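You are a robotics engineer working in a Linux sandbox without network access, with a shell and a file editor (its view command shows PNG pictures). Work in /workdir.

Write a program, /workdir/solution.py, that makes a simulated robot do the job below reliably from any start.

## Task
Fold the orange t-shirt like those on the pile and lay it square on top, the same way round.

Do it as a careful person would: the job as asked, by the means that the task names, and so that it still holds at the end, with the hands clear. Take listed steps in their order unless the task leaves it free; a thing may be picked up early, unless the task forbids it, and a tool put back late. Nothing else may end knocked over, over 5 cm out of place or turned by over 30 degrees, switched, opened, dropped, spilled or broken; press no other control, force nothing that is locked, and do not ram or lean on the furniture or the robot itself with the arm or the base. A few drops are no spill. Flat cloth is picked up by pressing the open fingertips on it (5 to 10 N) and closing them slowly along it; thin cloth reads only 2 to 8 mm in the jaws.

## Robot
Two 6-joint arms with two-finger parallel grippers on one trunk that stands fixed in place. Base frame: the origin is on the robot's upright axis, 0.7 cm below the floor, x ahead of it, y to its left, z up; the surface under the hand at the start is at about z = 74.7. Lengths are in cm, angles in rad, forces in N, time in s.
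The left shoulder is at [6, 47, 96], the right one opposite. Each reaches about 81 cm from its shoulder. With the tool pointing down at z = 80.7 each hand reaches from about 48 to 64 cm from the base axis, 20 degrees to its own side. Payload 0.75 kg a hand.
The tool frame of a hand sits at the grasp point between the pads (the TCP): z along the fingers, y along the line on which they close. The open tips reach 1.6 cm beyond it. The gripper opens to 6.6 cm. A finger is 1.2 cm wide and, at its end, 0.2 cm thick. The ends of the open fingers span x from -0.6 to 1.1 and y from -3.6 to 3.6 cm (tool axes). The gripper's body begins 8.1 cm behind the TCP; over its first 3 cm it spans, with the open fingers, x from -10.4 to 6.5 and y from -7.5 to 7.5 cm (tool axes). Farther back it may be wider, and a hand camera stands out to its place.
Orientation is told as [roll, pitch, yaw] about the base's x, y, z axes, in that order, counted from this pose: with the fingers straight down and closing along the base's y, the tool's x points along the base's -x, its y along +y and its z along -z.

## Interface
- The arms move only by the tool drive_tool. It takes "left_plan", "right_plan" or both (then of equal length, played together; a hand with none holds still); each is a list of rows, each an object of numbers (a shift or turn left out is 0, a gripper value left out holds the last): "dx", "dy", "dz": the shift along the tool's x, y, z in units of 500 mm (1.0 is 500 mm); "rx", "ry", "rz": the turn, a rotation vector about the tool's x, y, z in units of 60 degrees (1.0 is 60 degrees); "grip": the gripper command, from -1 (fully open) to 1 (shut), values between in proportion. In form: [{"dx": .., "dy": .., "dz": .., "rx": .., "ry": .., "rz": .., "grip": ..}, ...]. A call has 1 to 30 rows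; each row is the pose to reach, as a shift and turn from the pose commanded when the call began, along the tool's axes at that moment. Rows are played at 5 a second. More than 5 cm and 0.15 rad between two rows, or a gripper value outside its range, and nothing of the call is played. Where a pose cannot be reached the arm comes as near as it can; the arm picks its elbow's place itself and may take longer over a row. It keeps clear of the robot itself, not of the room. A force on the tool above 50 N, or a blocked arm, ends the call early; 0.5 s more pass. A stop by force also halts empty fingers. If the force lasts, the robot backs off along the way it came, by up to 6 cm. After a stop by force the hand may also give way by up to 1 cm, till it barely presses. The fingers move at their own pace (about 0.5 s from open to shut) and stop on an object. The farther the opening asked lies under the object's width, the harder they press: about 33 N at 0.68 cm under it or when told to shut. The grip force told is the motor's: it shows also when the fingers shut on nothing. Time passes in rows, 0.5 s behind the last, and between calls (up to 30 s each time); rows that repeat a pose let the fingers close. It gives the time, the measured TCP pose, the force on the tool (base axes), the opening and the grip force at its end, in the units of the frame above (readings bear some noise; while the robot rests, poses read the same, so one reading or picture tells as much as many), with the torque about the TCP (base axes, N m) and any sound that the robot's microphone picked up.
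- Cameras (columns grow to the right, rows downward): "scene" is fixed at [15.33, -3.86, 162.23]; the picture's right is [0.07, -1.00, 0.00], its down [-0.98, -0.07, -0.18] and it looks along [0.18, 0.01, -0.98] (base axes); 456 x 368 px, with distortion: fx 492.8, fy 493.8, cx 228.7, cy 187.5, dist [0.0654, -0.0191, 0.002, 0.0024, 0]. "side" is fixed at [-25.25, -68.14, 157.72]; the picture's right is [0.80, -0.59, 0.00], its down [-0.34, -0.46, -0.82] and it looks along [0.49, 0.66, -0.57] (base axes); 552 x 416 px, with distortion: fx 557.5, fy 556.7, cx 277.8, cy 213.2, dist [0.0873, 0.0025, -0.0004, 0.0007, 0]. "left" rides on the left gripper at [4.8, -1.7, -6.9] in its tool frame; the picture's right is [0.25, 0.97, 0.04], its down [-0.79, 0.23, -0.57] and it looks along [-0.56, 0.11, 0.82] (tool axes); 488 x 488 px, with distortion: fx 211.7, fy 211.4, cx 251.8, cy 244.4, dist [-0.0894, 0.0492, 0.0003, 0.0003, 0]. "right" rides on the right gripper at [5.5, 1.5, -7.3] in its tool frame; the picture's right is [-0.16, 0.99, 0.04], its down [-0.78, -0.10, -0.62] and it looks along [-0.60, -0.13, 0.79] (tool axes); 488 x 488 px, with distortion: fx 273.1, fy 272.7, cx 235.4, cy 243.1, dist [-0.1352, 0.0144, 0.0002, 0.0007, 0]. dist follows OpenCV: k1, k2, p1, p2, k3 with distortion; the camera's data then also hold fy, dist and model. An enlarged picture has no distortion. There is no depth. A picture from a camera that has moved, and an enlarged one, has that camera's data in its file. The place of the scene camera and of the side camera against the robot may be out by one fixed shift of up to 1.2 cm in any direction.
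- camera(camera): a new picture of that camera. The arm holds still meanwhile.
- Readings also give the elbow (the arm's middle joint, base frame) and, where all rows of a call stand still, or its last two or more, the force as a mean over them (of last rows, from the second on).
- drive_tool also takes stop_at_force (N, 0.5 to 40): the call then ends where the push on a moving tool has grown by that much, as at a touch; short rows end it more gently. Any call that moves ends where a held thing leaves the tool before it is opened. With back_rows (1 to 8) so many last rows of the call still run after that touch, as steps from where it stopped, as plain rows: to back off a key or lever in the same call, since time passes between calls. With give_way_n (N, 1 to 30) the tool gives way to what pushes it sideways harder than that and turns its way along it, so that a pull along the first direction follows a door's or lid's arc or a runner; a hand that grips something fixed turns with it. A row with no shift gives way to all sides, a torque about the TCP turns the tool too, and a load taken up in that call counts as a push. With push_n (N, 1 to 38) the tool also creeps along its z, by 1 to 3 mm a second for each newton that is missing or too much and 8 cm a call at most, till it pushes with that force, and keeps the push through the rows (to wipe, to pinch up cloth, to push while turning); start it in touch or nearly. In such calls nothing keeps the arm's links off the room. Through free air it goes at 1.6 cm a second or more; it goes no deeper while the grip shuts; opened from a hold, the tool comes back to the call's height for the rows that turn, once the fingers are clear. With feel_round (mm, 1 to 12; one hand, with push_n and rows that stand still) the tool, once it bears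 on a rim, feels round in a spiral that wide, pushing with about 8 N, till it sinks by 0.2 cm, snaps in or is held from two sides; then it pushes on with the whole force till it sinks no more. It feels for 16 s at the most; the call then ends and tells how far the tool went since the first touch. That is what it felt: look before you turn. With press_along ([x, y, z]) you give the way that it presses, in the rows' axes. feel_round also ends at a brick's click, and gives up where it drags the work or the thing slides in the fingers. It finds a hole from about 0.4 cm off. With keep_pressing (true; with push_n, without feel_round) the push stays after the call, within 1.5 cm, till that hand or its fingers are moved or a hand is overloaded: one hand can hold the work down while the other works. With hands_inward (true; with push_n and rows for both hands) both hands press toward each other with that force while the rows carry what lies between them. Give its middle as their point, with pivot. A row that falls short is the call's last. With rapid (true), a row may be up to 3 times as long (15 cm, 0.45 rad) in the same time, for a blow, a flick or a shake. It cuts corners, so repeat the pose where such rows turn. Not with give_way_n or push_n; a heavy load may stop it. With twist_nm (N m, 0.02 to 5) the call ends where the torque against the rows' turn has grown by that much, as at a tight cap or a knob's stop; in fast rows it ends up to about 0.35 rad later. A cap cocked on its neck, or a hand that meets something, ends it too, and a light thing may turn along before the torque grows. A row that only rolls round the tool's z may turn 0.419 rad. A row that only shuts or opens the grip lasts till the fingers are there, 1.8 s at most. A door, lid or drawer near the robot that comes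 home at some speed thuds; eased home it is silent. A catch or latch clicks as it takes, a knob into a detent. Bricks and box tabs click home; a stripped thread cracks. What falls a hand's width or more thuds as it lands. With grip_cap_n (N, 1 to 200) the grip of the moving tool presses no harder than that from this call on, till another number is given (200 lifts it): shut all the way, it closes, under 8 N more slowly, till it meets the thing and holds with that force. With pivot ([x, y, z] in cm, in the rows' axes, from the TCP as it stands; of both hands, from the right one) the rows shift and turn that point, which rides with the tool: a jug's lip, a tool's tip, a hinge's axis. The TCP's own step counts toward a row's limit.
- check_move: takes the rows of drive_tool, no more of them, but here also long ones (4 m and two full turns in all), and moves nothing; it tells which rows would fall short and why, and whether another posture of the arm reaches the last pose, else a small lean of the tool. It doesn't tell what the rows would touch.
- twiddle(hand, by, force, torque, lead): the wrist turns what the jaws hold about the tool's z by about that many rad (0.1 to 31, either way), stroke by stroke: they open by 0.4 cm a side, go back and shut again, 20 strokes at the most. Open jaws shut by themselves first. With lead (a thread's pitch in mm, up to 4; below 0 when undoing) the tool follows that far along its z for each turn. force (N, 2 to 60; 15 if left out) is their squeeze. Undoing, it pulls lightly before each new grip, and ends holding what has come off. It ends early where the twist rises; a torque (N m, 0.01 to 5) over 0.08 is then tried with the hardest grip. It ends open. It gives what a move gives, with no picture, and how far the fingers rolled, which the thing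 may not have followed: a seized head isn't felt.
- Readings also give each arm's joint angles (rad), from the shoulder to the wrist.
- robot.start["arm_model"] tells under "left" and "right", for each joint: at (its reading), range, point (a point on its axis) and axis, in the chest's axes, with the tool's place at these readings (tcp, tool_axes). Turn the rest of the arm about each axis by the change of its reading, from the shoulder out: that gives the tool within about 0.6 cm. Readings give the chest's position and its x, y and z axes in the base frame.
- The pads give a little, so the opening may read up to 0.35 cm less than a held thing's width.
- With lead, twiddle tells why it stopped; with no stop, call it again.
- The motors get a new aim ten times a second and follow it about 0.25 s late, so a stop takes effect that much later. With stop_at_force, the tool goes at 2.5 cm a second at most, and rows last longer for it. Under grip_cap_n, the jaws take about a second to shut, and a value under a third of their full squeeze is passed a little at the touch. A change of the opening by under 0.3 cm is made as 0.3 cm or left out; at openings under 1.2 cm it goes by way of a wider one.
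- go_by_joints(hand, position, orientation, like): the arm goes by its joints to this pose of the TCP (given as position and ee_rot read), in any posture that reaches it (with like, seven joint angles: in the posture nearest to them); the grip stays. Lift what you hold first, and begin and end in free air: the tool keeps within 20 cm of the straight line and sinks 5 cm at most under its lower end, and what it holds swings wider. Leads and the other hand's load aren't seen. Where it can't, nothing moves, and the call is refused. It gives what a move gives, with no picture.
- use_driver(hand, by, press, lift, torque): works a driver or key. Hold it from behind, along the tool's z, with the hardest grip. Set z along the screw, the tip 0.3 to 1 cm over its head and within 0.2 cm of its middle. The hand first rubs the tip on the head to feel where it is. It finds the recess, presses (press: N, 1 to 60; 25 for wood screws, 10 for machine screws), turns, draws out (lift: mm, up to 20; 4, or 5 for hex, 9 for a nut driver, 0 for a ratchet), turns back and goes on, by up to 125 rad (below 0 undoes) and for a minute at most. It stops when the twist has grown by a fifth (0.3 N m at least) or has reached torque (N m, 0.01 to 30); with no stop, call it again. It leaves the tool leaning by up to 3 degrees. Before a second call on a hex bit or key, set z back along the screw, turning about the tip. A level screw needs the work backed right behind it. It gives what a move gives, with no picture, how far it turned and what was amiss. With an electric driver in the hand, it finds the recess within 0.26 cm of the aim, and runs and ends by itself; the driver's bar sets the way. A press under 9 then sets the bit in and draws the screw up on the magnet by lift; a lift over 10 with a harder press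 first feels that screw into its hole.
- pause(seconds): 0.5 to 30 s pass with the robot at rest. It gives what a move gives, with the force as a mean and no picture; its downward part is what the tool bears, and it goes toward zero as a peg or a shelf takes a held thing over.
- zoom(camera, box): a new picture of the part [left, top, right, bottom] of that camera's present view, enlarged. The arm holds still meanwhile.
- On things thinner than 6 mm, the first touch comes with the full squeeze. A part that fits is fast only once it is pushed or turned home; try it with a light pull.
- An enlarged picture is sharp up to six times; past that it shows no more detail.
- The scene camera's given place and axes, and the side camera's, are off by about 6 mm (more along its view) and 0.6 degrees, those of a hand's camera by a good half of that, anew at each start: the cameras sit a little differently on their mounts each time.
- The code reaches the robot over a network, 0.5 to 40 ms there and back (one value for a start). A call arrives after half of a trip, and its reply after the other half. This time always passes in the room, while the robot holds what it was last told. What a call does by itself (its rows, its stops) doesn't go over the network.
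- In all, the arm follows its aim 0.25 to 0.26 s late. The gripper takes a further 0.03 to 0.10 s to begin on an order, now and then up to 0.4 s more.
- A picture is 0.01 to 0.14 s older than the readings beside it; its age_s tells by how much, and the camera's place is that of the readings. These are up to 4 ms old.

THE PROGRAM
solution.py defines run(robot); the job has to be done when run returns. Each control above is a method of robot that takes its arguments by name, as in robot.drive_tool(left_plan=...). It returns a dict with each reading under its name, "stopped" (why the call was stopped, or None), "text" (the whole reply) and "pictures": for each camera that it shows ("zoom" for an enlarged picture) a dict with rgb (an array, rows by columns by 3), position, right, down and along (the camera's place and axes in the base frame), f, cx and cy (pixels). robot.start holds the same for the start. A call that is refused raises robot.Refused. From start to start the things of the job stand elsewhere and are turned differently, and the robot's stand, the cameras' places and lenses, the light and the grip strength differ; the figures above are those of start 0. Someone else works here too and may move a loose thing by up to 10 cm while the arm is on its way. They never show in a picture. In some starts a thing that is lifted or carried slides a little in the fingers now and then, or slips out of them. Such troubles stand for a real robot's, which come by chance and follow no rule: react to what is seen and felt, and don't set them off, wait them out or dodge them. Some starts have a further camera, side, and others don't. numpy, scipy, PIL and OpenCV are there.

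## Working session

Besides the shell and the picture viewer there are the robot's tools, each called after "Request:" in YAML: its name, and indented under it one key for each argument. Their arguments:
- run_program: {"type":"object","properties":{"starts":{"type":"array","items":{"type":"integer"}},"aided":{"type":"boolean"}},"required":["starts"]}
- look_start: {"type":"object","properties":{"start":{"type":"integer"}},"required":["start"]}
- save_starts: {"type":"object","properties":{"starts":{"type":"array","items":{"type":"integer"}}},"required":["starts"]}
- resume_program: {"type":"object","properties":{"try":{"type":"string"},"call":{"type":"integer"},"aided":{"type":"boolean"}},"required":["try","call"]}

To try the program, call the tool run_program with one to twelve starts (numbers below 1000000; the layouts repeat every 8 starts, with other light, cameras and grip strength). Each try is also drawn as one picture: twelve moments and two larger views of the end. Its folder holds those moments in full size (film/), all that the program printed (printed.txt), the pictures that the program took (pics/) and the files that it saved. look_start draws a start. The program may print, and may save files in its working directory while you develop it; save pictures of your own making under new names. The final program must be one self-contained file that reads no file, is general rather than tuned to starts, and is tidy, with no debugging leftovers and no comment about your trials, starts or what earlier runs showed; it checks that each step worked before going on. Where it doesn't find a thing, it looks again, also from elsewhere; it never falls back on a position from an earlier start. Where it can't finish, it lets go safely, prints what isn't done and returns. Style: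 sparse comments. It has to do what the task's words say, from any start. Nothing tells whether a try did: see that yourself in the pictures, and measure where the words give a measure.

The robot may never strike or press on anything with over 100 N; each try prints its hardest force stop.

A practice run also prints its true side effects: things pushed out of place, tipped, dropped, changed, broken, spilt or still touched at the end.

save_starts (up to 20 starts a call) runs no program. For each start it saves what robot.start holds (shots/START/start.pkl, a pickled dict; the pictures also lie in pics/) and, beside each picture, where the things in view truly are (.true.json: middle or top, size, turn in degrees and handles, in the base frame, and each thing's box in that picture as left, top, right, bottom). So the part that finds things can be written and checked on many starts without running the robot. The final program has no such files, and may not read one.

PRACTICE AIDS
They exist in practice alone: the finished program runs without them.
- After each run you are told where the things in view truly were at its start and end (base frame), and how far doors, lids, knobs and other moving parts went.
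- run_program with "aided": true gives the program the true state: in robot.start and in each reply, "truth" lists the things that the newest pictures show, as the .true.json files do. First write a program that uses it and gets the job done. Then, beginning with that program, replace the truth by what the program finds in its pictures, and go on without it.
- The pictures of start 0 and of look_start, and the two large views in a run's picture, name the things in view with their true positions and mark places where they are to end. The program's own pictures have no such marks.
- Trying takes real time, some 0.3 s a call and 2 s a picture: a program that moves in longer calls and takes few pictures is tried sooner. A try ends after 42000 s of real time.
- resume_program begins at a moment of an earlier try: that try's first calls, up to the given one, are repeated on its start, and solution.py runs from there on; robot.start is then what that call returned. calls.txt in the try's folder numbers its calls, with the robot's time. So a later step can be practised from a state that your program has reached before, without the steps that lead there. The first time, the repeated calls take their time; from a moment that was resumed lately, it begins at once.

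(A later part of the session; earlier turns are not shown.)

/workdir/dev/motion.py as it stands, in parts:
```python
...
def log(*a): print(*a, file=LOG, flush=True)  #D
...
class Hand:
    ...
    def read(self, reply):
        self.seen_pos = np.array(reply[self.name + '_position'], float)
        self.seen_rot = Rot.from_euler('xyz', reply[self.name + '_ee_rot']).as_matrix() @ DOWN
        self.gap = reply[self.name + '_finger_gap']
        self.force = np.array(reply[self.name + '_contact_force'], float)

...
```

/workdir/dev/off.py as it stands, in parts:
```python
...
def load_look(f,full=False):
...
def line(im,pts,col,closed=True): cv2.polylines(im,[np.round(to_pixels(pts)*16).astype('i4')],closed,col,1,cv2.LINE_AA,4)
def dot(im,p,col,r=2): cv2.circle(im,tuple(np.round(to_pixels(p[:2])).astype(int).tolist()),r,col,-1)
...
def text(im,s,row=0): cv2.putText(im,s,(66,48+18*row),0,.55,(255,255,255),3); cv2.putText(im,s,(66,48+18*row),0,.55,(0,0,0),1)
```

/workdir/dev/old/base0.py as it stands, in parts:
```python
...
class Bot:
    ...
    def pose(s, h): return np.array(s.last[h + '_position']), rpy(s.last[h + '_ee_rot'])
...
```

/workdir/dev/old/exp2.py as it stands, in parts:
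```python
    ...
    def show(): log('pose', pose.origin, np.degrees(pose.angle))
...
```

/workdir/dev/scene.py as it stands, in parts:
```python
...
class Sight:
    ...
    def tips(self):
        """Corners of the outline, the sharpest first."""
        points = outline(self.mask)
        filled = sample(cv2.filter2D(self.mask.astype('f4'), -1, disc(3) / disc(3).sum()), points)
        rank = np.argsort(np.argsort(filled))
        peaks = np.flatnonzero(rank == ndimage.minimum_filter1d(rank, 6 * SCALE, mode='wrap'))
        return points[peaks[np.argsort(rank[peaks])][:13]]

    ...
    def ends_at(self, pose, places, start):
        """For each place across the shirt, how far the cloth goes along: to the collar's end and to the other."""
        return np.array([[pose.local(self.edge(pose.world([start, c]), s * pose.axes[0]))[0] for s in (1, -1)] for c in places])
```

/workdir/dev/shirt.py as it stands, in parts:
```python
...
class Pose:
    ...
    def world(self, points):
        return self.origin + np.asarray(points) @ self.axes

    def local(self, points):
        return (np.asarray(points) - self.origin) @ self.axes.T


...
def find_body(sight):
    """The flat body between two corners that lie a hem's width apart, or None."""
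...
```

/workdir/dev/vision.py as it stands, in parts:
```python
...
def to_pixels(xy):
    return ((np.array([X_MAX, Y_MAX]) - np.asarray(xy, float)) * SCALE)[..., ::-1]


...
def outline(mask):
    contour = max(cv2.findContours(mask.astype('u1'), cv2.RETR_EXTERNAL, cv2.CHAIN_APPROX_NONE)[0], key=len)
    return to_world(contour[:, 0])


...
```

```bash
cd /workdir/dev; cat after.py off.py ed.py build.sh summ.sh t_full.py known.py shim.py; cat mont.py snaps.py pairs.py
```

```text
exec(open('/workdir/dev/off.py').read())
import re
ims=[]
for d in sorted(glob.glob(f'/workdir/runs/{sys.argv[1]}_start*')):
    k=d.split('start')[1]; L=open(d+'/log.txt').read().split('\nLOOK ')[1:]
    for i,blk in enumerate(L[:-1]):
        if re.search(sys.argv[2],blk,re.M):
            blk=next((b for b in L[i+1:] if b.split()[1]==os.environ.get('TAG','open')),None)
            if not blk: continue
            n,tag=blk.split()[:2]; im=cv2.imread('%s/look%02d_%s.jpg'%(d,int(n),tag))
            t=next((t for t in pickle.load(open('%s/look%02d_%s.pkl'%(d,int(n),tag),'rb'))['truth'] if 'own_corners' in t),None)
            if t: [dot(im,p,(255,0,0),3) for p in t['own_corners']]
            im=im[45:345,165:475].copy(); m=re.search(r'^BODY.*fit (\S+) surplus (.*)',blk,re.M)
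            for r,s in enumerate((f'{k} {n} {blk.split()[3]}'+(' '+m.group(1) if m else ''),)): cv2.putText(im,s,(2,16+18*r),0,.6,(255,255,255),3); cv2.putText(im,s,(2,16+18*r),0,.6,(0,0,0),1)
            ims.append(cv2.resize(im,None,fx=float(sys.argv[3]),fy=float(sys.argv[3]),interpolation=cv2.INTER_AREA))
a,b=(int(v) for v in os.environ.get('R','0,999').split(',')); print(len(ims)); ims=ims[a:b]; cols=int(sys.argv[4]); ims+=[ims[0]*0]*(-len(ims)%cols)
cv2.imwrite('/workdir/m.png',np.vstack([np.hstack(ims[i:i+cols]) for i in range(0,len(ims),cols)]))
import os,sys,glob; os.makedirs('/tmp/mock',exist_ok=True); os.chdir('/tmp/mock')
for _f in ('motion','vision','scene','shirt','job'): exec(compile(open(f'/workdir/dev/{_f}.py').read(),_f+'.py','exec'))
def load_views(d):
    V=[]
    for tiles,tool,e in d['views']:
        v=View([{**t,'rgb':cv2.imdecode(t['rgb'],1)} for t in tiles],tool); v.error=e; V.append(v)
    return V
def load_look(f,full=False):
    d=pickle.load(open(f,'rb')); p=d['pile']; d['pile']=Block(p['centre'],p['angle'],p['length'],p['width'],p['height'])
    if full:
        V=load_views(d); top=polygon(d['table'])
        for v in V: v.classify(d['z'],top)
        s=Sight(V,d['z'],top,d['pile'])
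    else:
        s=Sight.__new__(Sight); s.mask=np.unpackbits(d['mask']).reshape(GRID.shape[:2])>0; s.area=area(s.mask)
        s.depth=blur(ndimage.distance_transform_edt(s.mask)-ndimage.distance_transform_edt(~s.mask),.3)/SCALE
    d['im']=cv2.imread(f[:-3]+'jpg'); d['tee']=next((t for t in d['truth'] if 'own_corners' in t),None)
    if not full:
        c=chroma(d['im'][...,::-1]); s.green=morph((c[...,0]<-.02)&(c[...,1]>.2),cv2.MORPH_CLOSE,.6)&s.mask
    return s,d
def line(im,pts,col,closed=True): cv2.polylines(im,[np.round(to_pixels(pts)*16).astype('i4')],closed,col,1,cv2.LINE_AA,4)
def dot(im,p,col,r=2): cv2.circle(im,tuple(np.round(to_pixels(p[:2])).astype(int).tolist()),r,col,-1)
def sheet(ims,cols,sc=1,box=(52,-26)):
    ims=[cv2.resize(i[30:360,(64-box[0])*5:(64-box[1])*5],None,fx=sc,fy=sc,interpolation=cv2.INTER_AREA if sc<1 else cv2.INTER_CUBIC) for i in ims]; ims+=[ims[0]*0]*(-len(ims)%cols)
    cv2.imwrite('/workdir/m.png',np.vstack([np.hstack(ims[i:i+cols]) for i in range(0,len(ims),cols)]))
def text(im,s,row=0): cv2.putText(im,s,(66,48+18*row),0,.55,(255,255,255),3); cv2.putText(im,s,(66,48+18*row),0,.55,(0,0,0),1)
def sub(f,a,b):
    f='/workdir/dev/'+f; s=open(f).read(); assert s.count(a)==1,(f,a,s.count(a)); open(f,'w').write(s.replace(a,b))
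#!/bin/bash
cd /workdir/dev
for f in "$@"; do cat $f.py; echo; echo; done > ../solution.py
python3 -m py_compile ../solution.py && wc -l ../solution.py; rm -rf ../__pycache__
#!/bin/bash
for k in $(ls -d /workdir/runs/$1*); do echo $(basename $k | sed 's/.*start//'): $(awk '/^LOOK/{if ($3=="open"||$3=="survey") printf "%s ", $5; else if ($3!="trail" && $3!="face" && $3!="drawn") printf "%s ", $3} /^DO /{printf "%s ", ($2=="loosen")?"L":($2=="lay_taut")?"C":($2=="open_out")?"H":$2} /^SETBACK|^MISSED|^FAILED|^DONE|Error/{printf "[%s] ", $0} /^real/{printf "%.0fmin", $2/60}' $k/log.txt); done
import sys; sys.path.insert(0,'/workdir/dev')
from mock import *
ns=load(); J=ns['Job']
H=ns['HALF']; F=np.vstack([H,H[::-1]*[1,-1]])
A=F.copy(); A[:,1]=A[:,1].clip(None,9.5); B=A.copy(); B[:,1]=B[:,1].clip(-9.5); P=B.copy(); P[:,0]=P[:,0].clip(-22.6); T=F.copy(); T[:,0]=T[:,0].clip(None,-14)
D=np.vstack([H[:7],[[-14,-26.3]],H[2::-1]*[1,-1]])
PILES=list(zip([(49.4,-36.4),(48.4,-26.4),(41.8,-33.2),(47,-44.6),(38.6,-38),(53.8,-19.7),(50.9,-34.5),(42.7,-45.1)], [24,-36,41,-83,48,-2,18,33]))
def state(poly):
    m.shapes=[(np.array(poly,float),ORANGE)] if poly is not None else []; m.tee=dict(name='orange t-shirt',top_z=76,corners=[[0,0,0]],own_corners=[],neck=[49,39,0],lies_open=.5)
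def after(name,then):
    f=getattr(J,name)
    def g(self,*a,**k):
        r=f(self,*a,**k); then(self,*a); return r
    setattr(J,name,g)
after('trail',lambda s,h,*a: state(np.array([[40,-6],[48,6],[46,24],[34,24],[33,6]])*[1,h.side]))
def taut(s):
    m.n+=1; state(place((D-D[6])*[1,-1],[28.5,-26],.65) if m.n==1 else place(T,[14.5,0],np.pi))
after('lay_taut',taut)
def hem(s):
    m.k+=1; state(place(F,[73,m.y],m.a))
    if m.k==1: m.shapes.append((np.array([[58+4*np.cos(a),4*np.sin(a)] for a in np.arange(0,6.2,.3)]),(160,200,80)))
after('lay_by_hem',hem)
f0=J.look
def lk(self,tag,*a):
    if tag=='across': state([[27,-5],[57,-5],[56,25],[28,25]])
    return f0(self,tag,*a)
J.look=lk
after('fold_side',lambda s,si,p,sign,*a: state(place(A if sign>0 else B,[73,m.y],m.a)))
after('fold_hem',lambda s,*a: state(place(P,[60,m.y],m.a)))
def sl(self,hand,a,b,h):
    if hand.side<0: m.pile=(b.origin-2*ns['unit'](b.origin-a.origin),b.angle)
    else: state(place(P,b.world([11.3,0]),b.angle))
after('slide',sl)
after('lay_on_pile',lambda s,*a: state(None))
after('push_pile',lambda s,*a: setattr(m,'pile',(s.pile.centre*1.,s.pile.angle)))
for k in map(int,sys.argv[1]):
    print('layout',k); m=Mock(); m.n=m.k=0; m.y=2*(k%3-1); m.a=.04*(k%3-1); m.pile=np.array(PILES[k][0]),np.radians(PILES[k][1]); state([[40,0],[56,2],[58,18],[42,20]]); ns['run'](m)
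DATA = {21: ([[22.0, -57.2], [81.3, -56.9], [80.8, 51.6], [21.5, 51.3]], 73.85, [[-0.0069, 0.0003, -0.0119, 0.1768, 0.3302, 0.8826], [0.0225, 0.0255, 0.0209, -0.0549, 0.0639, -0.0361], [0.0369, 0.0486, 0.0531, -0.0951, 0.0125, 0.1082], [0.0175, 0.0311, 0.0273, 0.0483, -0.0491, -0.1236], [0.028, 0.0524, 0.0539, 0.0127, -0.0621, 0.041], [0.0072, 0.0268, 0.0273, -0.2178, 0.1626, -0.3838], [0.0211, 0.0586, 0.0486, 0.2718, -0.193, -0.0694]]), 18: ([[25.7, -53.8], [75.4, -55.6], [79.3, 51.9], [29.6, 53.7]], 73.75, [[0.0004, -0.0174, -0.01, 0.3822, -0.8291, 0.7673], [-0.004, 0.0303, -0.0211, -0.4242, 0.095, 0.1735], [-0.0064, -0.0024, -0.0676, -0.0424, -0.009, -0.3493], [-0.0082, 0.0444, -0.0203, -0.0391, 0.2774, 0.0797], [0.0031, 0.0029, -0.0684, 0.1138, -0.1415, -0.2825], [-0.0108, 0.0481, -0.0149, -0.0335, 0.3399, -0.1413], [0.02, 0.0074, -0.0657, 0.3499, -0.3981, -0.178]])}
def begin(robot, k, kind):
    job = kind(robot); job.home = None
    table, z, ERRORS = DATA[k]
    job.table = np.array(table); job.top = polygon(job.table); job.z = z; job.rig.floor = job.z - .6
    job.known = V = job.shoot(PILE_STATIONS)
    for v, e in zip(V, ERRORS): v.error = np.array(e); v.find_grain(job.z)
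    register(V[len(ERRORS):], V[:len(ERRORS)], job.z, .01)
    return job, job.interpret(V, 'survey')
class Shim:
    def __init__(self, robot):
        self._r = robot
        self.start = {'chest position': [0, 0, 96], **robot.start}
        self.start['arm_model'] = {n: {'point': [None, [6, 47 * s, 0]]} for n, s in (('left', 1), ('right', -1))}
        self.start['pictures'] = {k: {'rgb': np.zeros(s)} for k, s in (('scene', (368, 456)), ('left', (488, 488)), ('right', (488, 488)))}
        log('start keys', list(robot.start))
    def __getattr__(self, k): return getattr(self._r, k)


def run(robot):
    try: main(Shim(robot))
    except Exception:
        import traceback; log(traceback.format_exc()); print(traceback.format_exc()[-150:])
    pickle.dump(TRACK, open('track.pkl', 'wb')); log('real', time.time() - T0)
import sys,glob,pickle,cv2,numpy as np,re
run=sys.argv[1]; starts=sys.argv[2].split(','); pat=sys.argv[3]; sc=float(sys.argv[4]); cols=int(sys.argv[5]) if len(sys.argv)>5 else 0
y0,y1=(int(v) for v in (sys.argv[6].split(',') if len(sys.argv)>6 else (52,-26)))
rows=[]
for k in starts:
    row=[]
    for f in sorted(glob.glob(f'/workdir/runs/{run}_*{k}/look*.jpg')):
        if not re.search(pat,f.split('/')[-1]): continue
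        im=cv2.imread(f); d=pickle.load(open(f[:-3]+'pkl','rb'))
        px=lambda p:(int((64-p[1])*5),int((88-p[0])*5))
        for t in d['truth']:
            if 'own_corners' in t:
                for i,c in enumerate(t['own_corners']): cv2.circle(im,px(c),3,[(255,0,0),(255,255,0),(0,255,0),(255,0,255)][i],-1)
        im=cv2.resize(im[40:355,(64-y0)*5:(64-y1)*5],None,fx=sc,fy=sc,interpolation=cv2.INTER_AREA if sc<1 else cv2.INTER_CUBIC)
        cv2.putText(im,f.split('/')[-2].split('start')[-1]+' '+f.split('look')[-1][:-4],(2,12),0,.45,(0,0,0),1); row.append(im)
    if row: rows.append(row)
if cols: a=sum(rows,[]); rows=[a[i:i+cols] for i in range(0,len(a),cols)]
n=max(map(len,rows)); cv2.imwrite('/workdir/m.png',np.vstack([np.hstack(r+[r[0]*0]*(n-len(r))) for r in rows]))
import sys,glob,cv2,numpy as np,re
fs=[f for d in sys.argv[1].split(',') for f in sorted(glob.glob(f'/workdir/runs/{d}*/snap*.jpg')) if re.search(sys.argv[2],f.split('/')[-1])]; n=int(sys.argv[3]); cols=int(sys.argv[4])
ims=[]
for f in fs:
    im=cv2.resize(cv2.imread(f),(n,n),interpolation=cv2.INTER_AREA); cv2.putText(im,f.split('/')[-2].split('start')[-1]+' '+f.split('snap')[-1][:-4],(2,12),0,.45,(255,255,255),1); ims.append(im)
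ims+=[ims[0]*0]*(-len(ims)%cols); cv2.imwrite('/workdir/m.png',np.vstack([np.hstack(ims[i:i+cols]) for i in range(0,len(ims),cols)]))
exec(open('/workdir/dev/off.py').read())
import re
ims=[]
for d in sorted(glob.glob(f'/workdir/runs/{sys.argv[1]}_start*')):
    k=d.split('start')[1]; L=open(d+'/log.txt').read().split('\nLOOK ')[1:]
    def draw(blk):
        n,tag=blk.split()[:2]; im=cv2.imread('%s/look%02d_%s.jpg'%(d,int(n),tag))
        for h,x,y,a in re.findall(r'^pinch (\w+) \[ *(\S+) +(\S+?) *\] (\S+)',blk,re.M):
            p=np.array([float(x),float(y)]); c=(255,0,0) if h=='left' else (255,255,0); dot(im,p,c,4); line(im,np.array([p,p-5*frame(np.radians(float(a)))[0]]),c)
        text(im,f'{k} {n} {tag} {blk.split()[3]}')
        m=re.search(r'^DO (.*)',blk,re.M)
        if m: text(im,m.group(1)[:34],1)
        return im
    for i,blk in enumerate(L[:-1]):
        if re.search(sys.argv[2],blk,re.M):
            nxt=next((b for b in L[i+1:] if not re.search(os.environ.get('SKIP','trail'),b.split()[1])),None)
            if nxt: ims+=[draw(blk),draw(nxt)]
a,b=(int(v) for v in os.environ.get('R','0,999').split(','))
print(len(ims)//2); sheet(ims[2*a:2*b],int(sys.argv[4]),float(sys.argv[3]),tuple(int(v) for v in os.environ.get('YY','52,-22').split(',')))
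```

```bash
cd /workdir/dev; ./summ.sh 035; grep -v '^  [lr] t' ../runs/035_start50/log.txt | cut -c1-220 | head -70
```

```text
48: 292 room L 510 L 1037 L 1115 C 1189 H 1429 H 1571 H 1584 C 1232 H 1462 H 1598 H 1616 [FAILED out of time] 46min
49: 372 room L 596 L 548 L 1279 L 1336 C 1221 H 1534 H 1636 H 1627 L 1098 [FAILED out of time] 47min
50: 335 room L 517 L 1138 [SETBACK a hand has no hold of the cloth] 1103 [SETBACK a hand has no hold of the cloth] 1104 [SETBACK a hand has no hold of the cloth] 1093 [SETBACK a hand has no hold of the cloth] 1084 [SETBACK a hand has no hold of the cloth] 1075 [SETBACK a hand has no hold of the cloth] 1079 [SETBACK a hand has no hold of the cloth] 1067 [SETBACK a hand has no hold of the cloth] 1061 [SETBACK a hand has no hold of the cloth] 1062 [SETBACK a hand has no hold of the cloth] 1055 L [SETBACK a hand has no hold of the cloth] 1057 L [SETBACK a hand has no hold of the cloth] 1059 L [SETBACK a hand has no hold of the cloth] 1056 L [SETBACK a hand has no hold of the cloth] 1056 L [SETBACK a hand has no hold of the cloth] 1058 L [SETBACK a hand has no hold of the cloth] 1057 L [SETBACK a hand has no hold of the cloth] 1057 L [SETBACK a hand has no hold of the cloth] 1055 L [SETBACK a hand has no hold of the cloth] 1059 L [SETBACK a hand has no hold of the cloth] 1057 L [SETBACK a hand has no hold of the cloth] 1058 L [SETBACK a hand has no hold of the cloth] 1058 L [SETBACK a hand has no hold of the cloth] 1058 L [SETBACK a hand has no hold of the cloth] 1056 L [SETBACK a hand has no hold of the cloth] 1059 L [SETBACK a hand has no hold of the cloth] 1058 L [SETBACK a hand has no hold of the cloth] 1058 L [SETBACK a hand has no hold of the cloth] 1057 [FAILED the shirt is not folded] 35min
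51: 269 L 347 L 1262 C 1226 H 1544 H 1593 H 1592 L 929 L 1212 H 1542 H 1656 [FAILED out of time] 47min
52: 328 room room room L 608 L 610 L 1484 L 1111 L 1179 H 1611 H 1651 H 1705 C 1284 [FAILED out of time] 47min
53: 307 room L 618 L 1224 H across 1608 H 1581 H 1504 C 1309 H 1540 H 1604 C 1274 C 1321 [FAILED out of time] 48min
54: 278 room L 486 L 1351 H 1505 H 1618 H 1624 L 846 L 964 L 1014 L 1267 [FAILED out of time] 47min
55: 260 L 386 L 925 L 764 L 1010 C 1223 H across 1637 H 1700 H 1684 [FAILED out of time] 46min
56: 304 room L 549 L 867 L 997 L 1073 C 1216 H across 1567 H 1614 H 1585 [FAILED out of time] 46min
57: 370 room L 361 L 963 L 1090 C 1188 H across 1626 H 1637 H 1645 C 1319 H 1490 [FAILED out of time] 45min
58: 325 room L 596 L 1315 L 1227 H across [SETBACK the hem corners do not lie free] 1098 L 1223 H 1528 H 1661 H 1635 C 1259 H 1605 [FAILED out of time] 47min
61: 309 room room L 500 L 1199 H across 1495 H 1643 H 1522 C 1590 [SETBACK the cloth is out of reach] 1590 [SETBACK the cloth is out of reach] 1586 [SETBACK the cloth is out of reach] 1587 [SETBACK the cloth is out of reach] 1587 [SETBACK the cloth is out of reach] 1588 [SETBACK the cloth is out of reach] 1589 [SETBACK the cloth is out of reach] 1589 [SETBACK the cloth is out of reach] 1588 [SETBACK the cloth is out of reach] 1589 [SETBACK the cloth is out of reach] 1589 [SETBACK the cloth is out of reach] 1587 [SETBACK the cloth is out of reach] 1590 [SETBACK the cloth is out of reach] 1589 [SETBACK the cloth is out of reach] 1587 [SETBACK the cloth is out of reach] 1589 [SETBACK the cloth is out of reach] 1589 [SETBACK the cloth is out of reach] 1589 [SETBACK the cloth is out of reach] 1589 [SETBACK the cloth is out of reach] 1587 [SETBACK the cloth is out of reach] 1586 [SETBACK the cloth is out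 of reach] 1589 [SETBACK the cloth is out of reach] 1587 [SETBACK the cloth is out of reach] 1587 [SETBACK the cloth is out of reach] 1587 [FAILED the shirt is not folded] 39min
  ! stopped in row 10 (left hand): the force on the tool changed by as much as was asked; the commanded pose now lies on the row's line, as far along as the tool got ["stopped in row 10 (left hand): the force on the tool
table z 73.75 stereo 73.76 [[26.0, -55.0], [74.0, -56.0], [76.0, 54.0], [28.0, 55.0]]
links [384, 162, 77, 271, 100, 351, 201, 125, 49]
pile [ 42.31 -33.36] 42 [22.18 19.93  5.14]
LOOK 1 survey area 335 [[40.3, 12.6, 73.9], [44.9, 7.4, 73.8], [47.3, 2.6, 73.8], [38.9, 19.5, 73.8]] [59.2, 7.5, 75.0] 0.19 real 72
 slabs [[41.8, -33.2], [42.1, -33.7], [42.1, -32.9]]
pile [ 42.72 -40.77] 7 [21.75 19.45  4.86]
LOOK 2 room area 337 [[40.3, 12.6, 73.9], [44.9, 7.4, 73.8], [47.3, 2.6, 73.8], [38.9, 19.5, 73.8]] [59.2, 7.5, 75.0] 0.19 real 119
 slabs [[42.4, -40.8], [42.7, -40.7], [43.2, -39.7]]
SIDES [] up False
DO loosen
pinch left [56.3   6.45] -178 [  0. -26. -58.]
LOOK 3 open area 517 [[45.1, -2.5, 74.3], [47.4, -5.4, 75.1], [46.5, 18.3, 73.8], [34.2, 24.9, 74.7]] [43.1, 33.7, 79.3] 0.3 real 379
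 slabs [[42.4, -40.8], [42.7, -40.7], [43.2, -39.7]]
SIDES [] up True
DO loosen
pinch right [45.75 -1.61] 125 [ 0. -5. 35.]
LOOK 4 trail area 509 [[38.0, -8.3, 77.6], [43.1, -20.4, 103.0], [35.7, -4.2, 76.1], [44.2, 13.1, 75.2]] [47.1, -2.6, 74.4] 0.23 real 543
 slabs [[42.4, -40.8], [42.7, -40.7], [43.2, -39.7]]
pinch left [43.51 10.73] -97 [ 0.  0. -7.]
span 42.0 reached 41.3
span 45.0 reached 44.1
span 48.0 reached 46.9
span 51.0 reached 49.8
span 54.0 reached 52.2
span 57.0 reached 54.0
LOOK 6 open area 1138 [[50.8, -3.7, 74.5], [30.0, -27.0, 76.0], [59.4, -10.4, 74.6], [31.5, 26.0, 75.4]] [49.3, 15.2, 74.6] 0.58 real 847
 slabs [[42.4, -40.8], [42.7, -40.7], [43.2, -39.7]]
SIDES [(np.float32(-1.0), 52, [60.0, -11.0], [29.0, -27.0], False)] up True
pinch left [25.62 26.78] -102 [  0.   0. -12.]
pinch right [56.47 -8.94] 147 [ -0. -17.  57.]
SETBACK a hand has no hold of the cloth
LOOK 7 open area 1103 [[51.9, -3.9, 74.4], [31.0, -27.3, 75.7], [57.7, -10.3, 74.7], [31.6, 25.6, 75.7]] [49.7, 15.0, 74.2] 0.57 real 935
 slabs [[42.4, -40.8], [42.7, -40.7], [43.2, -39.7]]
SIDES [(np.float32(-1.0), 51, [58.0, -10.0], [30.0, -27.0], False)] up True
pinch left [25.6  26.63] -105 [  0.   0. -15.]
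pinch right [55.   -7.83] 142 [ -0. -14.  52.]
SETBACK a hand has no hold of the cloth
LOOK 8 open area 1104 [[51.9, -3.8, 74.4], [31.0, -27.3, 75.7], [57.6, -9.9, 74.9], [31.6, 25.6, 75.7]] [49.6, 15.0, 74.3] 0.57 real 1029
 slabs [[42.4, -40.8], [42.7, -40.7], [43.2, -39.7]]
SIDES [(np.float32(-1.0), 51, [59.0, -9.0], [30.0, -27.0], False)] up True
pinch left [25.6  26.63] -105 [  0.   0. -15.]
pinch right [55.23 -6.95] 147 [  0. -17.  57.]
SETBACK a hand has no hold of the cloth
LOOK 9 open area 1093 [[52.0, -3.7, 74.4], [31.5, -27.3, 75.7], [56.9, -9.5, 75.1], [31.6, 25.6, 75.7]] [49.6, 15.1, 74.4] 0.56 real 1113
 slabs [[42.4, -40.8], [42.7, -40.7], [43.2, -39.7]]
SIDES [(np.float32(-1.0), 52, [58.0, -7.0], [31.0, -27.0], False)] up True
pinch left [25.6  26.63] -105 [  0.   0. -15.]
pinch right [54.7 -5.9] 157 [ -0. -21.  67.]
SETBACK a hand has no hold of the cloth
LOOK 10 open area 1084 [[52.0, -3.5, 74.4], [31.6, -27.3, 75.7], [56.7, -8.2, 75.2], [31.6, 25.6, 75.7]] [49.6, 15.3, 74.4] 0.56 real 1201
 slabs [[42.4, -40.8], [42.7, -40.7], [43.2, -39.7]]
SIDES [(np.float32(-1.0), 52, [57.0, -8.0], [31.0, -27.0], False)] up True
pinch left [25.6  26.63] -105 [  0.   0. -15.]
pinch right [54.1  -6.47] 149 [ -0. -15.  59.]
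SETBACK a hand has no hold of the cloth
LOOK 11 open area 1075 [[52.0, -3.5, 74.6], [31.6, -27.3, 75.7], [56.4, -7.3, 75.2], [31.6, 25.6, 75.7]] [49.6, 15.3, 74.4] 0.55 real 1282
 slabs [[42.4, -40.8], [42.7, -40.7], [43.2, -39.7]]
SIDES [(np.float32(-1.0), 53, [57.0, -7.0], [31.0, -27.0], False)] up True
pinch left [25.56 26.64] -106 [  0.   0. -16.]
pinch right [53.8  -5.54] 150 [  0. -17.  60.]
SETBACK a hand has no hold of the cloth
LOOK 12 open area 1079 [[51.7, -3.4, 75.0], [31.6, -27.3, 75.7], [57.4, -6.8, 75.0], [31.6, 25.6, 75.7]] [49.6, 15.3, 74.4] 0.56 real 1360
 slabs [[42.4, -40.8], [42.7, -40.7], [43.2, -39.7]]
SIDES [(np.float32(-1.0), 49, [58.0, -7.0], [34.0, -28.0], False)] up True
pinch left [25.6  26.63] -105 [  0.   0. -15.]
pinch right [54.33 -5.56] 157 [ -0. -21.  67.]
SETBACK a hand has no hold of the cloth
LOOK 13 open area 1067 [[51.7, -3.3, 75.1], [31.8, -27.3, 75.7], [56.2, -6.3, 75.1], [31.7, 25.6, 75.7]] [49.6, 15.3, 74.5] 0.55 real 1442
 slabs [[42.4, -40.8], [42.7, -40.7], [43.2, -39.7]]
```

```bash
cd /workdir/dev; cat > /tmp/a.py <<'E'
exec(open('/workdir/dev/off.py').read())
ims=[]
for f in ['035_start50/look06_open','035_start50/look13_open']+[g[len('/workdir/runs/'):-4] for g in sorted(glob.glob('/workdir/runs/035_start61/look*open.pkl'))[-1:]]+[g[len('/workdir/runs/'):-4] for g in sorted(glob.glob('/workdir/runs/035_start58/look*across.pkl'))]+[g[len('/workdir/runs/'):-4] for g in sorted(glob.glob('/workdir/runs/035_start54/look*face.pkl'))[:2]]:
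    s,d=load_look('/workdir/runs/'+f+'.pkl'); im=d['im']; line(im,outline(s.mask),(255,0,0)); line(im,d['table'],(0,255,0)); [dot(im,t,(0,0,0),3) for t in s.tips()]; text(im,f[9:]); ims.append(im[:, 60:520])
cv2.imwrite('/workdir/m.png',np.vstack([np.hstack(ims[:3]),np.hstack(ims[3:])]))
E
python3 /tmp/a.py; grep -v '^  [lr] t' ../runs/035_start61/log.txt | cut -c1-220 | tail -12
```

```text
pinch left [ 27.68 -15.01] 38 None
SETBACK the cloth is out of reach
LOOK 43 open area 1587 [[58.3, -22.0, 74.3], [25.1, -17.1, 74.0], [30.5, 16.1, 73.9], [57.8, 12.4, 73.9]] [43.8, 25.3, 74.0] 0.86 real 2345
 slabs [[53.1, -41.6], [53.4, -40.5], [54.0, -39.1]]
BODY [ 40.6  -20.11] 83 fit 1.00 surplus 0 [20.15 18.12] [-0.98 -0.14] False
SIDES [] up False
pinch left [ 27.66 -14.98] 38 None
SETBACK the cloth is out of reach
LOOK 44 open area 1587 [[58.3, -22.0, 74.3], [25.1, -17.1, 74.0], [30.5, 16.1, 73.9], [57.8, 12.4, 73.9]] [43.8, 25.3, 74.0] 0.86 real 2359
 slabs [[53.1, -41.6], [53.4, -40.5], [54.0, -39.1]]
FAILED the shirt is not folded
real 2363.6277284622192
```

View /workdir/m.png

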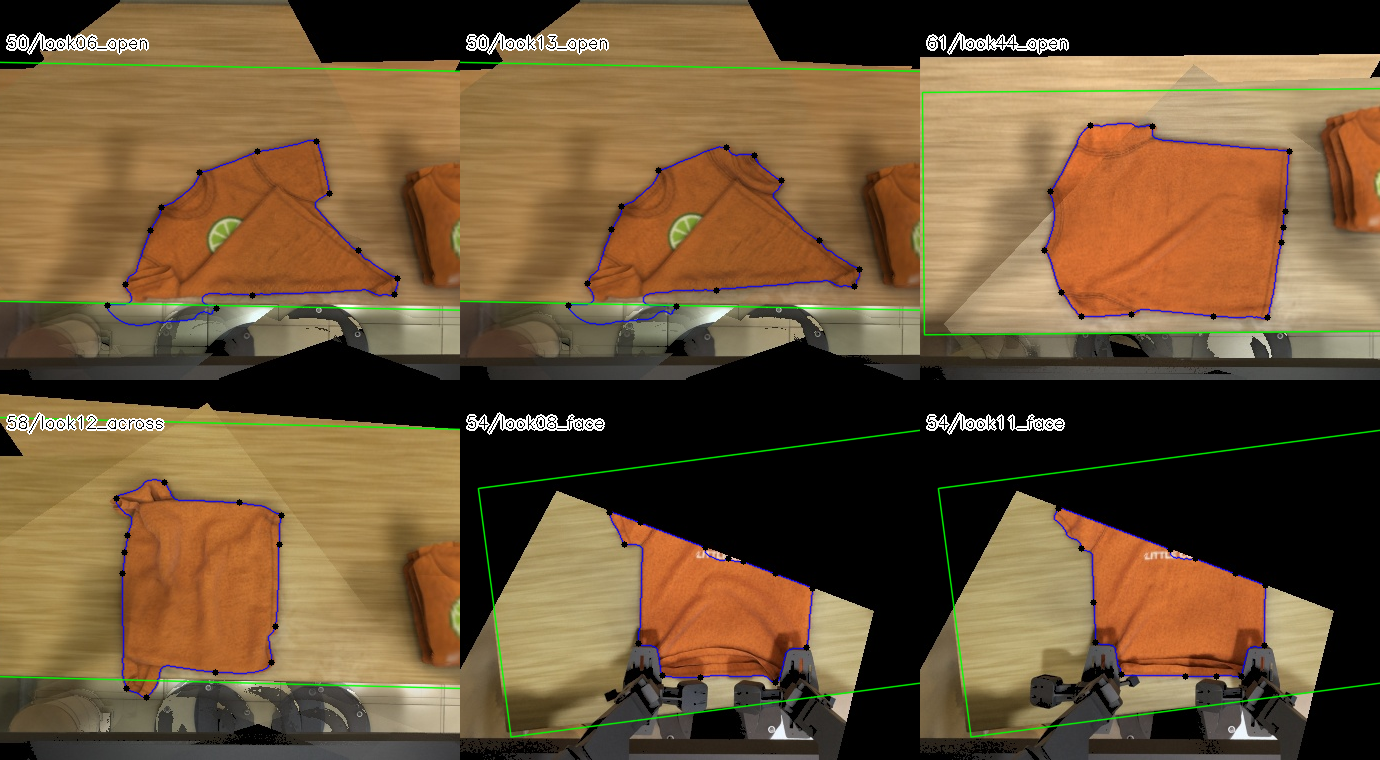

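```bash
cd /workdir/runs; for k in 48 49 51 52 53 55 56 57 58 61; do echo "== $k"; grep -E '^LOOK|^BODY' 035_start$k/log.txt | awk '/^LOOK/{l=$2" "$3} /^BODY/{print l, $0}' | grep -E ' -?[0-9] fit' | cut -c1-130; done; head -30 035_start52/calls.txt | cut -c1-150; ls 035_start52 | head -50
```

```text
== 48
14 open BODY [29.81  1.1 ] -1 fit 0.97 surplus 0 [20.46 20.33] [4.55 3.75] False
17 open BODY [27.15  0.34] 1 fit 1.00 surplus 0 [22.84 21.37] [0.7  1.96] False
20 open BODY [26.25  0.53] -1 fit 1.00 surplus 0 [21.79 21.84] [0.65 0.7 ] False
25 open BODY [27.94 -1.14] 3 fit 0.99 surplus 0 [21.56 21.29] [2.55 3.18] False
28 open BODY [25.89  1.21] -1 fit 0.97 surplus 0 [23.13 20.62] [-0.11 -0.3 ] False
== 49
17 open BODY [26.61 -0.08] 1 fit 0.99 surplus 2 [20.45 20.16] [0.53 0.83] False
20 open BODY [26.6   0.08] 0 fit 0.93 surplus 13 [22.01 20.99] [-2.14 -0.35] False
23 open BODY [26.43  0.4 ] 0 fit 0.96 surplus 8 [22.05 20.76] [-1.68 -0.65] False
== 51
10 open BODY [26.56  0.43] -5 fit 1.00 surplus 0 [20.27 21.47] [1.13 1.25] False
13 open BODY [26.25  0.32] -3 fit 1.00 surplus 0 [25.88 18.31] [1.45 1.57] False
16 open BODY [26.37  1.21] -2 fit 1.00 surplus 0 [23.11 19.03] [0.87 1.43] False
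25 open BODY [27.05  0.26] -1 fit 1.00 surplus 0 [21.91 20.88] [1.   1.16] False
== 52
20 open BODY [26.58 -0.03] 4 fit 0.93 surplus 13 [19.72 25.22] [-0.38  0.02] False
23 open BODY [28.58  0.36] 0 fit 0.93 surplus 13 [21.29 24.9 ] [-0.56 -0.42] False
26 open BODY [26.92 -0.23] 2 fit 0.93 surplus 13 [21.46 25.49] [-1.5  -1.02] False
== 53
11 open BODY [26.47  1.02] 6 fit 0.93 surplus 0 [19.88 26.38] [0.48 0.37] False
14 open BODY [25.61  0.54] 7 fit 0.91 surplus 0 [21.69 24.1 ] [1.15 0.95] False
22 open BODY [28.12  1.36] 2 fit 0.93 surplus 0 [22.44 23.61] [2.77 2.69] False
== 55
18 open BODY [25.9   0.64] 2 fit 0.98 surplus 3 [20.3  22.29] [-1.47 -0.33] False
21 open BODY [25.58  0.29] 1 fit 0.94 surplus 12 [21.51 20.3 ] [-2.07 -1.4 ] False
== 56
19 open BODY [25.87  0.13] 3 fit 1.00 surplus 0 [19.84 21.42] [0.6  0.94] False
22 open BODY [26.63  1.13] 1 fit 1.00 surplus 0 [20.79 21.04] [-0.77 -0.78] False
== 57
16 open BODY [26.9  0.1] 2 fit 0.99 surplus 1 [21.02 21.25] [-0.9  -0.66] False
19 open BODY [26.48  0.25] 0 fit 0.98 surplus 3 [20.97 21.23] [-0.78 -0.72] False
22 open BODY [25.85  0.44] 3 fit 0.98 surplus 3 [20.82 21.45] [-0.76 -0.79] False
== 58
19 open BODY [29.92  0.36] -1 fit 0.97 surplus 5 [23.63 21.15] [2.07 1.91] False
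22 open BODY [29.16 -0.36] 1 fit 0.94 surplus 7 [24.53 21.11] [-0.02 -1.41] False
25 open BODY [27.46 -0.8 ] 3 fit 0.92 surplus 1 [24.29 20.63] [-0.01 -1.4 ] False
== 61
12 open BODY [27.23  1.89] 2 fit 1.00 surplus 0 [23.01 20.89] [1.68 2.48] False
15 open BODY [26.09  1.08] 3 fit 0.97 surplus 0 [20.35 24.38] [-0.8  -0.16] False
18 open BODY [28.39  0.89] 3 fit 0.87 surplus 10 [19.5 21.8] [2.9  3.66] False
1 4.0 s drive_tool
2 4.7 s go_by_joints
3 5.5 s go_by_joints
4 5.5 s zoom
5 5.5 s zoom
6 5.6 s zoom
7 5.7 s zoom
8 7.7 s drive_tool
9 7.7 s zoom
10 7.8 s zoom
11 7.8 s zoom
12 7.9 s zoom
13 9.0 s drive_tool
14 9.1 s zoom
15 9.1 s zoom
16 9.2 s zoom
17 9.2 s zoom
18 10.4 s drive_tool
19 10.4 s zoom
20 10.4 s zoom
21 10.5 s zoom
22 10.5 s zoom
23 12.5 s drive_tool
24 12.5 s zoom
25 12.6 s zoom
26 13.9 s drive_tool
27 14.0 s zoom
28 14.0 s zoom
29 26.6 s drive_tool
30 29.1 s drive_tool
calls.txt
film
film.png
log.txt
look01_survey.jpg
look01_survey.pkl
look02_room.jpg
look02_room.pkl
look03_room.jpg
look03_room.pkl
look04_room.jpg
look04_room.pkl
look05_open.jpg
look05_open.pkl
look06_trail.jpg
look06_trail.pkl
look08_open.jpg
look08_open.pkl
look09_trail.jpg
look09_trail.pkl
look11_open.jpg
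look11_open.pkl
look12_trail.jpg
look12_trail.pkl
look14_open.jpg
look14_open.pkl
look15_trail.jpg
look15_trail.pkl
look17_open.jpg
look17_open.pkl
look19_face.jpg
look19_face.pkl
look20_open.jpg
look20_open.pkl
look22_face.jpg
look22_face.pkl
look23_open.jpg
look23_open.pkl
look25_face.jpg
look25_face.pkl
look26_open.jpg
look26_open.pkl
look28_open.jpg
look28_open.pkl
pics
printed.txt
snap07_taut.jpg
snap10_taut.jpg
snap13_taut.jpg
snap16_taut.jpg
```

```bash
cd /workdir/dev; cat > show.py <<'E'
exec(open('/workdir/dev/off.py').read())
# show.py scale cols RUN:start:n ...
ims=[]; x1,x0,y1,y0=(float(v) for v in os.environ.get('BOX','80,20,30,-30').split(','))
for a in sys.argv[3:]:
    r,k,n=a.split(':')
    for f in sorted(glob.glob(f'/workdir/runs/{r}_*start{k}/look{n if not n.isdigit() else "%02d"%int(n)}*.jpg')):
        im=cv2.imread(f)[int((88-x1)*5):int((88-x0)*5),int((64-y1)*5):int((64-y0)*5)]; sc=float(sys.argv[1]); im=cv2.resize(im,None,fx=sc,fy=sc,interpolation=cv2.INTER_CUBIC if sc>1 else cv2.INTER_AREA)
        s=f.split('start')[-1].replace('/look',' ')[:-4]; cv2.putText(im,s,(2,14),0,.5,(255,255,255),3); cv2.putText(im,s,(2,14),0,.5,(0,0,0),1); ims.append(im)
cols=int(sys.argv[2]); print(len(ims)); ims+=[ims[0]*0]*(-len(ims)%cols)
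cv2.imwrite('/workdir/m.png',np.vstack([np.hstack(ims[i:i+cols]) for i in range(0,len(ims),cols)]))
E
python3 show.py 1.4 3 035:56:19 035:57:16 035:49:17 035:55:18 035:51:10 035:52:20
cat > callno.py <<'E'
import sys,glob,re
# the call after which each full look's last picture was taken
d=glob.glob(f'/workdir/runs/{sys.argv[1]}_*start{sys.argv[2]}')[0]
C=[l.split() for l in open(d+'/calls.txt')]; s=''.join({'zoom':'z','drive_tool':'d','go_by_joints':'j','camera':'c'}.get(c[3],'?') for c in C)
looks=[l.split()[1:3] for l in open(d+'/log.txt') if l.startswith('LOOK') and l.split()[2] not in ('trail','face','drawn')]
M=list(re.finditer('zzzz(dzzzz){3}',s))[-len(looks):]
print(' '.join(f'{n}{t}:{C[m.start()-1][0]}' for (n,t),m in zip(looks,M)))
E
for k in 56 57 49 55 51 52; do python3 callno.py 035 $k; done
```

```text
6
1survey:3 2room:39 3open:73 6open:119 9open:164 12open:210 14open:245 17across:283 19open:316 22open:352 25open:388
1survey:3 2room:39 3open:73 6open:118 9open:162 11open:198 14across:236 16open:269 19open:305 22open:341 24open:374 27open:411
1survey:3 2room:39 3open:72 6open:117 9open:162 12open:207 14open:243 17open:280 20open:316 23open:352 26open:398
1survey:3 2open:42 5open:89 8open:129 11open:176 13open:211 16across:250 18open:282 21open:319 24open:356
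1survey:3 2open:42 5open:89 7open:126 10open:163 13open:199 16open:235 19open:278 22open:322 25open:359 28open:395
1survey:3 2room:39 3room:70 4room:101 5open:135 8open:182 11open:227 14open:271 17open:315 20open:352 23open:389 26open:426 28open:461
```

View /workdir/m.png

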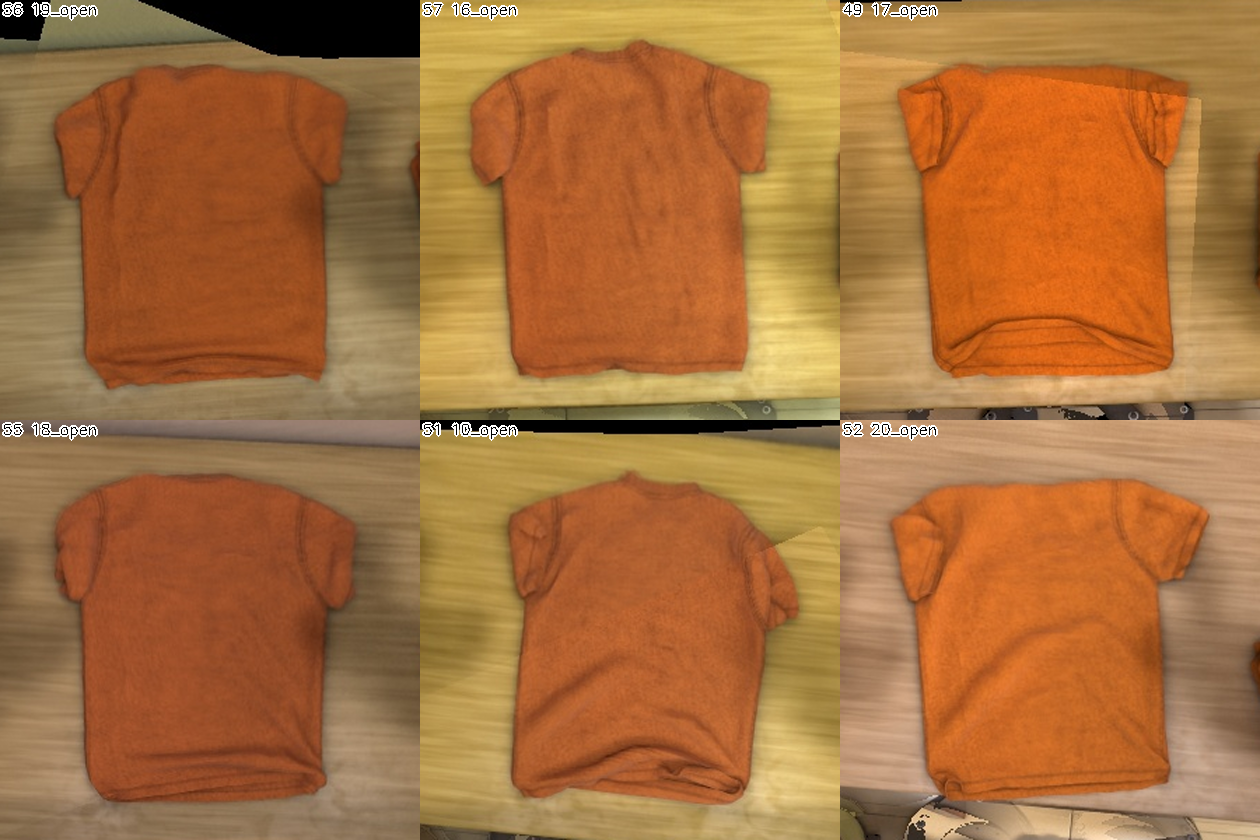

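```bash
cd /workdir/dev; cat > t_neck.py <<'E'
exec(open('/workdir/dev/off.py').read())
ims=[]
for d in sorted(glob.glob(f'/workdir/runs/{sys.argv[1]}_*start*')):
    for f in sorted(glob.glob(d+'/look*open.pkl')):
        s,D=load_look(f)
        if s.area<1400: continue
        b=find_body(s)
        if not b or abs(b.pose.angle)>.3: continue
        t=D['tee']; e=s.ends_at(b.pose,np.arange(-14,15,2),-20)[:,0]
        print(d[-2:],f.split('look')[-1][:2],'neck',b.pose.local(t['neck'][:2]).round(1),'z %.1f'%(t['neck'][2]-D['z']),'top',e.round(1)[1:-1:2],t['lies_open'])
        c=to_pixels(b.pose.world([-7,0])).astype(int); im=cv2.resize(D['im'][max(c[1]-55,0):max(c[1]-55,0)+120,c[0]-135:c[0]+135],None,fx=1,fy=1); cv2.putText(im,d[-2:]+' '+f.split('look')[-1][:2],(100,110),0,.5,(0,0,0),1); ims.append(im)
cols=5; ims+=[ims[0]*0]*(-len(ims)%cols)
cv2.imwrite('/workdir/m.png',np.vstack([np.hstack(ims[i:i+cols]) for i in range(0,len(ims),cols)]))
E
python3 t_neck.py 035
```

```text
48 14 neck [-10.5   1.7] z 0.2 top [-6.2 -5.8 -6.3 -6.5 -6.8 -7.  -6.7] 0.79
48 17 neck [-3.1  0.9] z 0.3 top [-4.7 -3.7 -3.6 -2.6 -1.9 -2.5 -3.7] 0.87
48 20 neck [-2.5 -0.7] z 0.2 top [-3.8 -2.3 -1.6 -2.1 -1.1 -2.5 -3.5] 0.87
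48 25 neck [-7.5  0.5] z 0.2 top [-5.6 -5.2 -4.9 -4.7 -4.7 -4.2 -5.3] 0.81
48 28 neck [-1.5  1.7] z 0.2 top [-2.7 -1.3 -0.1 -0.8 -1.1 -1.2 -3.1] 0.88
48 31 neck [-0.8  1.2] z 0.2 top [-2.2 -0.9  0.7 -0.3 -0.3 -0.7 -2.6] 0.89
49 17 neck [-6.4  1.4] z -0.0 top [-3.3 -2.8 -2.9 -2.8 -2.7 -3.4 -2.5] 0.84
49 20 neck [-1.1  1.1] z -0.0 top [-2.4 -1.4 -1.2  0.   0.3  0.7 -0.6] 0.89
49 23 neck [-1.5  1.2] z -0.0 top [-1.8 -1.3 -1.3 -0.5 -0.1  0.2 -1.1] 0.88
51 10 neck [-2.4  0.5] z 0.3 top [-4.6 -2.7 -1.6 -1.8 -1.  -2.7 -4.2] 0.83
51 13 neck [-2.8 -0.2] z 0.3 top [-5.  -3.1 -2.2 -2.2 -1.2 -3.2 -4.6] 0.86
51 16 neck [-2.5  1.7] z 0.3 top [-4.5 -3.1 -1.6 -2.2 -1.8 -2.7 -4.1] 0.86
51 25 neck [-6.6  1.1] z 0.3 top [-3.6 -3.1 -3.2 -3.2 -3.4 -3.2 -3.2] 0.83
51 28 neck [-1.4  1.5] z 0.4 top [-2.  -1.1 -0.8  0.  -0.2  0.1 -1.3] 0.89
52 20 neck [-5.5  2.3] z 0.1 top [-2.4 -2.3 -2.6 -2.2 -2.1 -1.7 -1.8] 0.87
52 23 neck [-5.   2.4] z 0.1 top [-2.1 -1.6 -2.  -2.  -1.8 -1.6 -1.7] 0.9
52 26 neck [-0.3  1.7] z 0.1 top [-2.2 -0.4  1.2  0.2  0.4  0.  -1.6] 0.93
53 11 neck [-2.1  1.3] z 0.1 top [-3.5 -1.8 -0.6 -1.7 -1.6 -2.1 -3.7] 0.88
53 14 neck [-3.   4.3] z 0.2 top [-3.9 -2.7 -1.6 -1.3 -2.6 -2.5 -4.5] 0.86
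53 17 neck [-4.8  2.9] z 0.2 top [-6.  -4.5 -3.6 -4.1 -4.7 -3.9 -6.6] 0.83
53 22 neck [-5.6  4.2] z 0.7 top [-5.8 -4.5 -3.3 -4.2 -4.8 -4.9 -5. ] 0.84
53 25 neck [-0.6  1.4] z 0.3 top [-2.9 -1.   0.5 -0.3  0.1 -0.5 -1.9] 0.88
54 09 neck [-10.3  -3. ] z 0.1 top [-2.1 -3.5 -4.2 -4.9 -5.7 -6.2 -7. ] 0.82
54 12 neck [-4.5 -0.9] z 0.1 top [-1.8 -1.9 -2.  -1.7 -0.8 -1.5 -2.1] 0.87
54 15 neck [-2.7 -1.1] z 0.2 top [-1.3 -0.3 -1.2 -1.5 -0.8 -0.9 -2.2] 0.88
55 18 neck [-1.4 -0.6] z 0.4 top [-2.4 -1.5 -0.4 -0.4 -0.4 -0.2 -1.3] 0.88
55 21 neck [0.  0.1] z -0.0 top [-1.7 -0.1  1.2  0.7  1.3  0.3 -0.8] 0.92
55 24 neck [-1.  0.] z 0.1 top [-1.9 -0.7  0.6 -0.2  0.5 -0.  -1.1] 0.91
56 19 neck [-2.7  0.7] z 0.2 top [-3.3 -3.1 -2.2 -2.  -1.6 -2.3 -3.4] 0.85
56 22 neck [-1.5  0.9] z 0.2 top [-2.1 -0.8  0.2 -1.1 -0.6 -1.1 -2.4] 0.88
56 25 neck [-2.8  0.8] z 0.2 top [-3.7 -2.2 -1.2 -2.5 -2.3 -2.6 -3.9] 0.86
57 16 neck [-1.2  1. ] z 0.1 top [-2.5 -0.8  0.5 -0.5 -0.4 -0.9 -1.9] 0.89
57 19 neck [-1.1  1. ] z 0.1 top [-2.4 -0.8  0.5 -0.3 -0.7 -1.  -2. ] 0.9
57 22 neck [-1.1  0.9] z -0.0 top [-2.3 -0.8  0.8 -0.3 -0.5 -1.  -2. ] 0.91
57 27 neck [-5.9  0.2] z 0.1 top [-7.2 -5.6 -4.3 -5.3 -5.5 -5.4 -7. ] 0.82
58 19 neck [-9.7 -1.5] z 0.1 top [-3.9 -4.3 -5.  -4.6 -5.5 -4.6 -4.1] 0.83
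58 22 neck [-1.4 -1.1] z 0.1 top [-1.4 -0.3  0.3 -0.2  0.3 -1.7 -2.9] 0.9
58 25 neck [-1.1 -0.7] z 0.1 top [-1.6 -0.2  0.6 -0.2  0.6 -1.6 -3.1] 0.89
58 30 neck [-4.  -1.3] z 0.1 top [-2.  -1.3 -1.1 -1.3 -1.7 -2.5 -3.6] 0.87
61 12 neck [-8.8  2.3] z 0.1 top [-4.6 -4.9 -5.3 -5.8 -5.1 -5.  -3.1] 0.81
61 15 neck [-1.   1.9] z 0.1 top [-2.9 -1.6 -0.1 -0.8 -0.9 -0.5 -2.3] 0.89
61 18 neck [-5.   2.2] z 0.1 top [-7.  -5.5 -4.  -4.7 -4.7 -4.1 -6.4] 0.83
```

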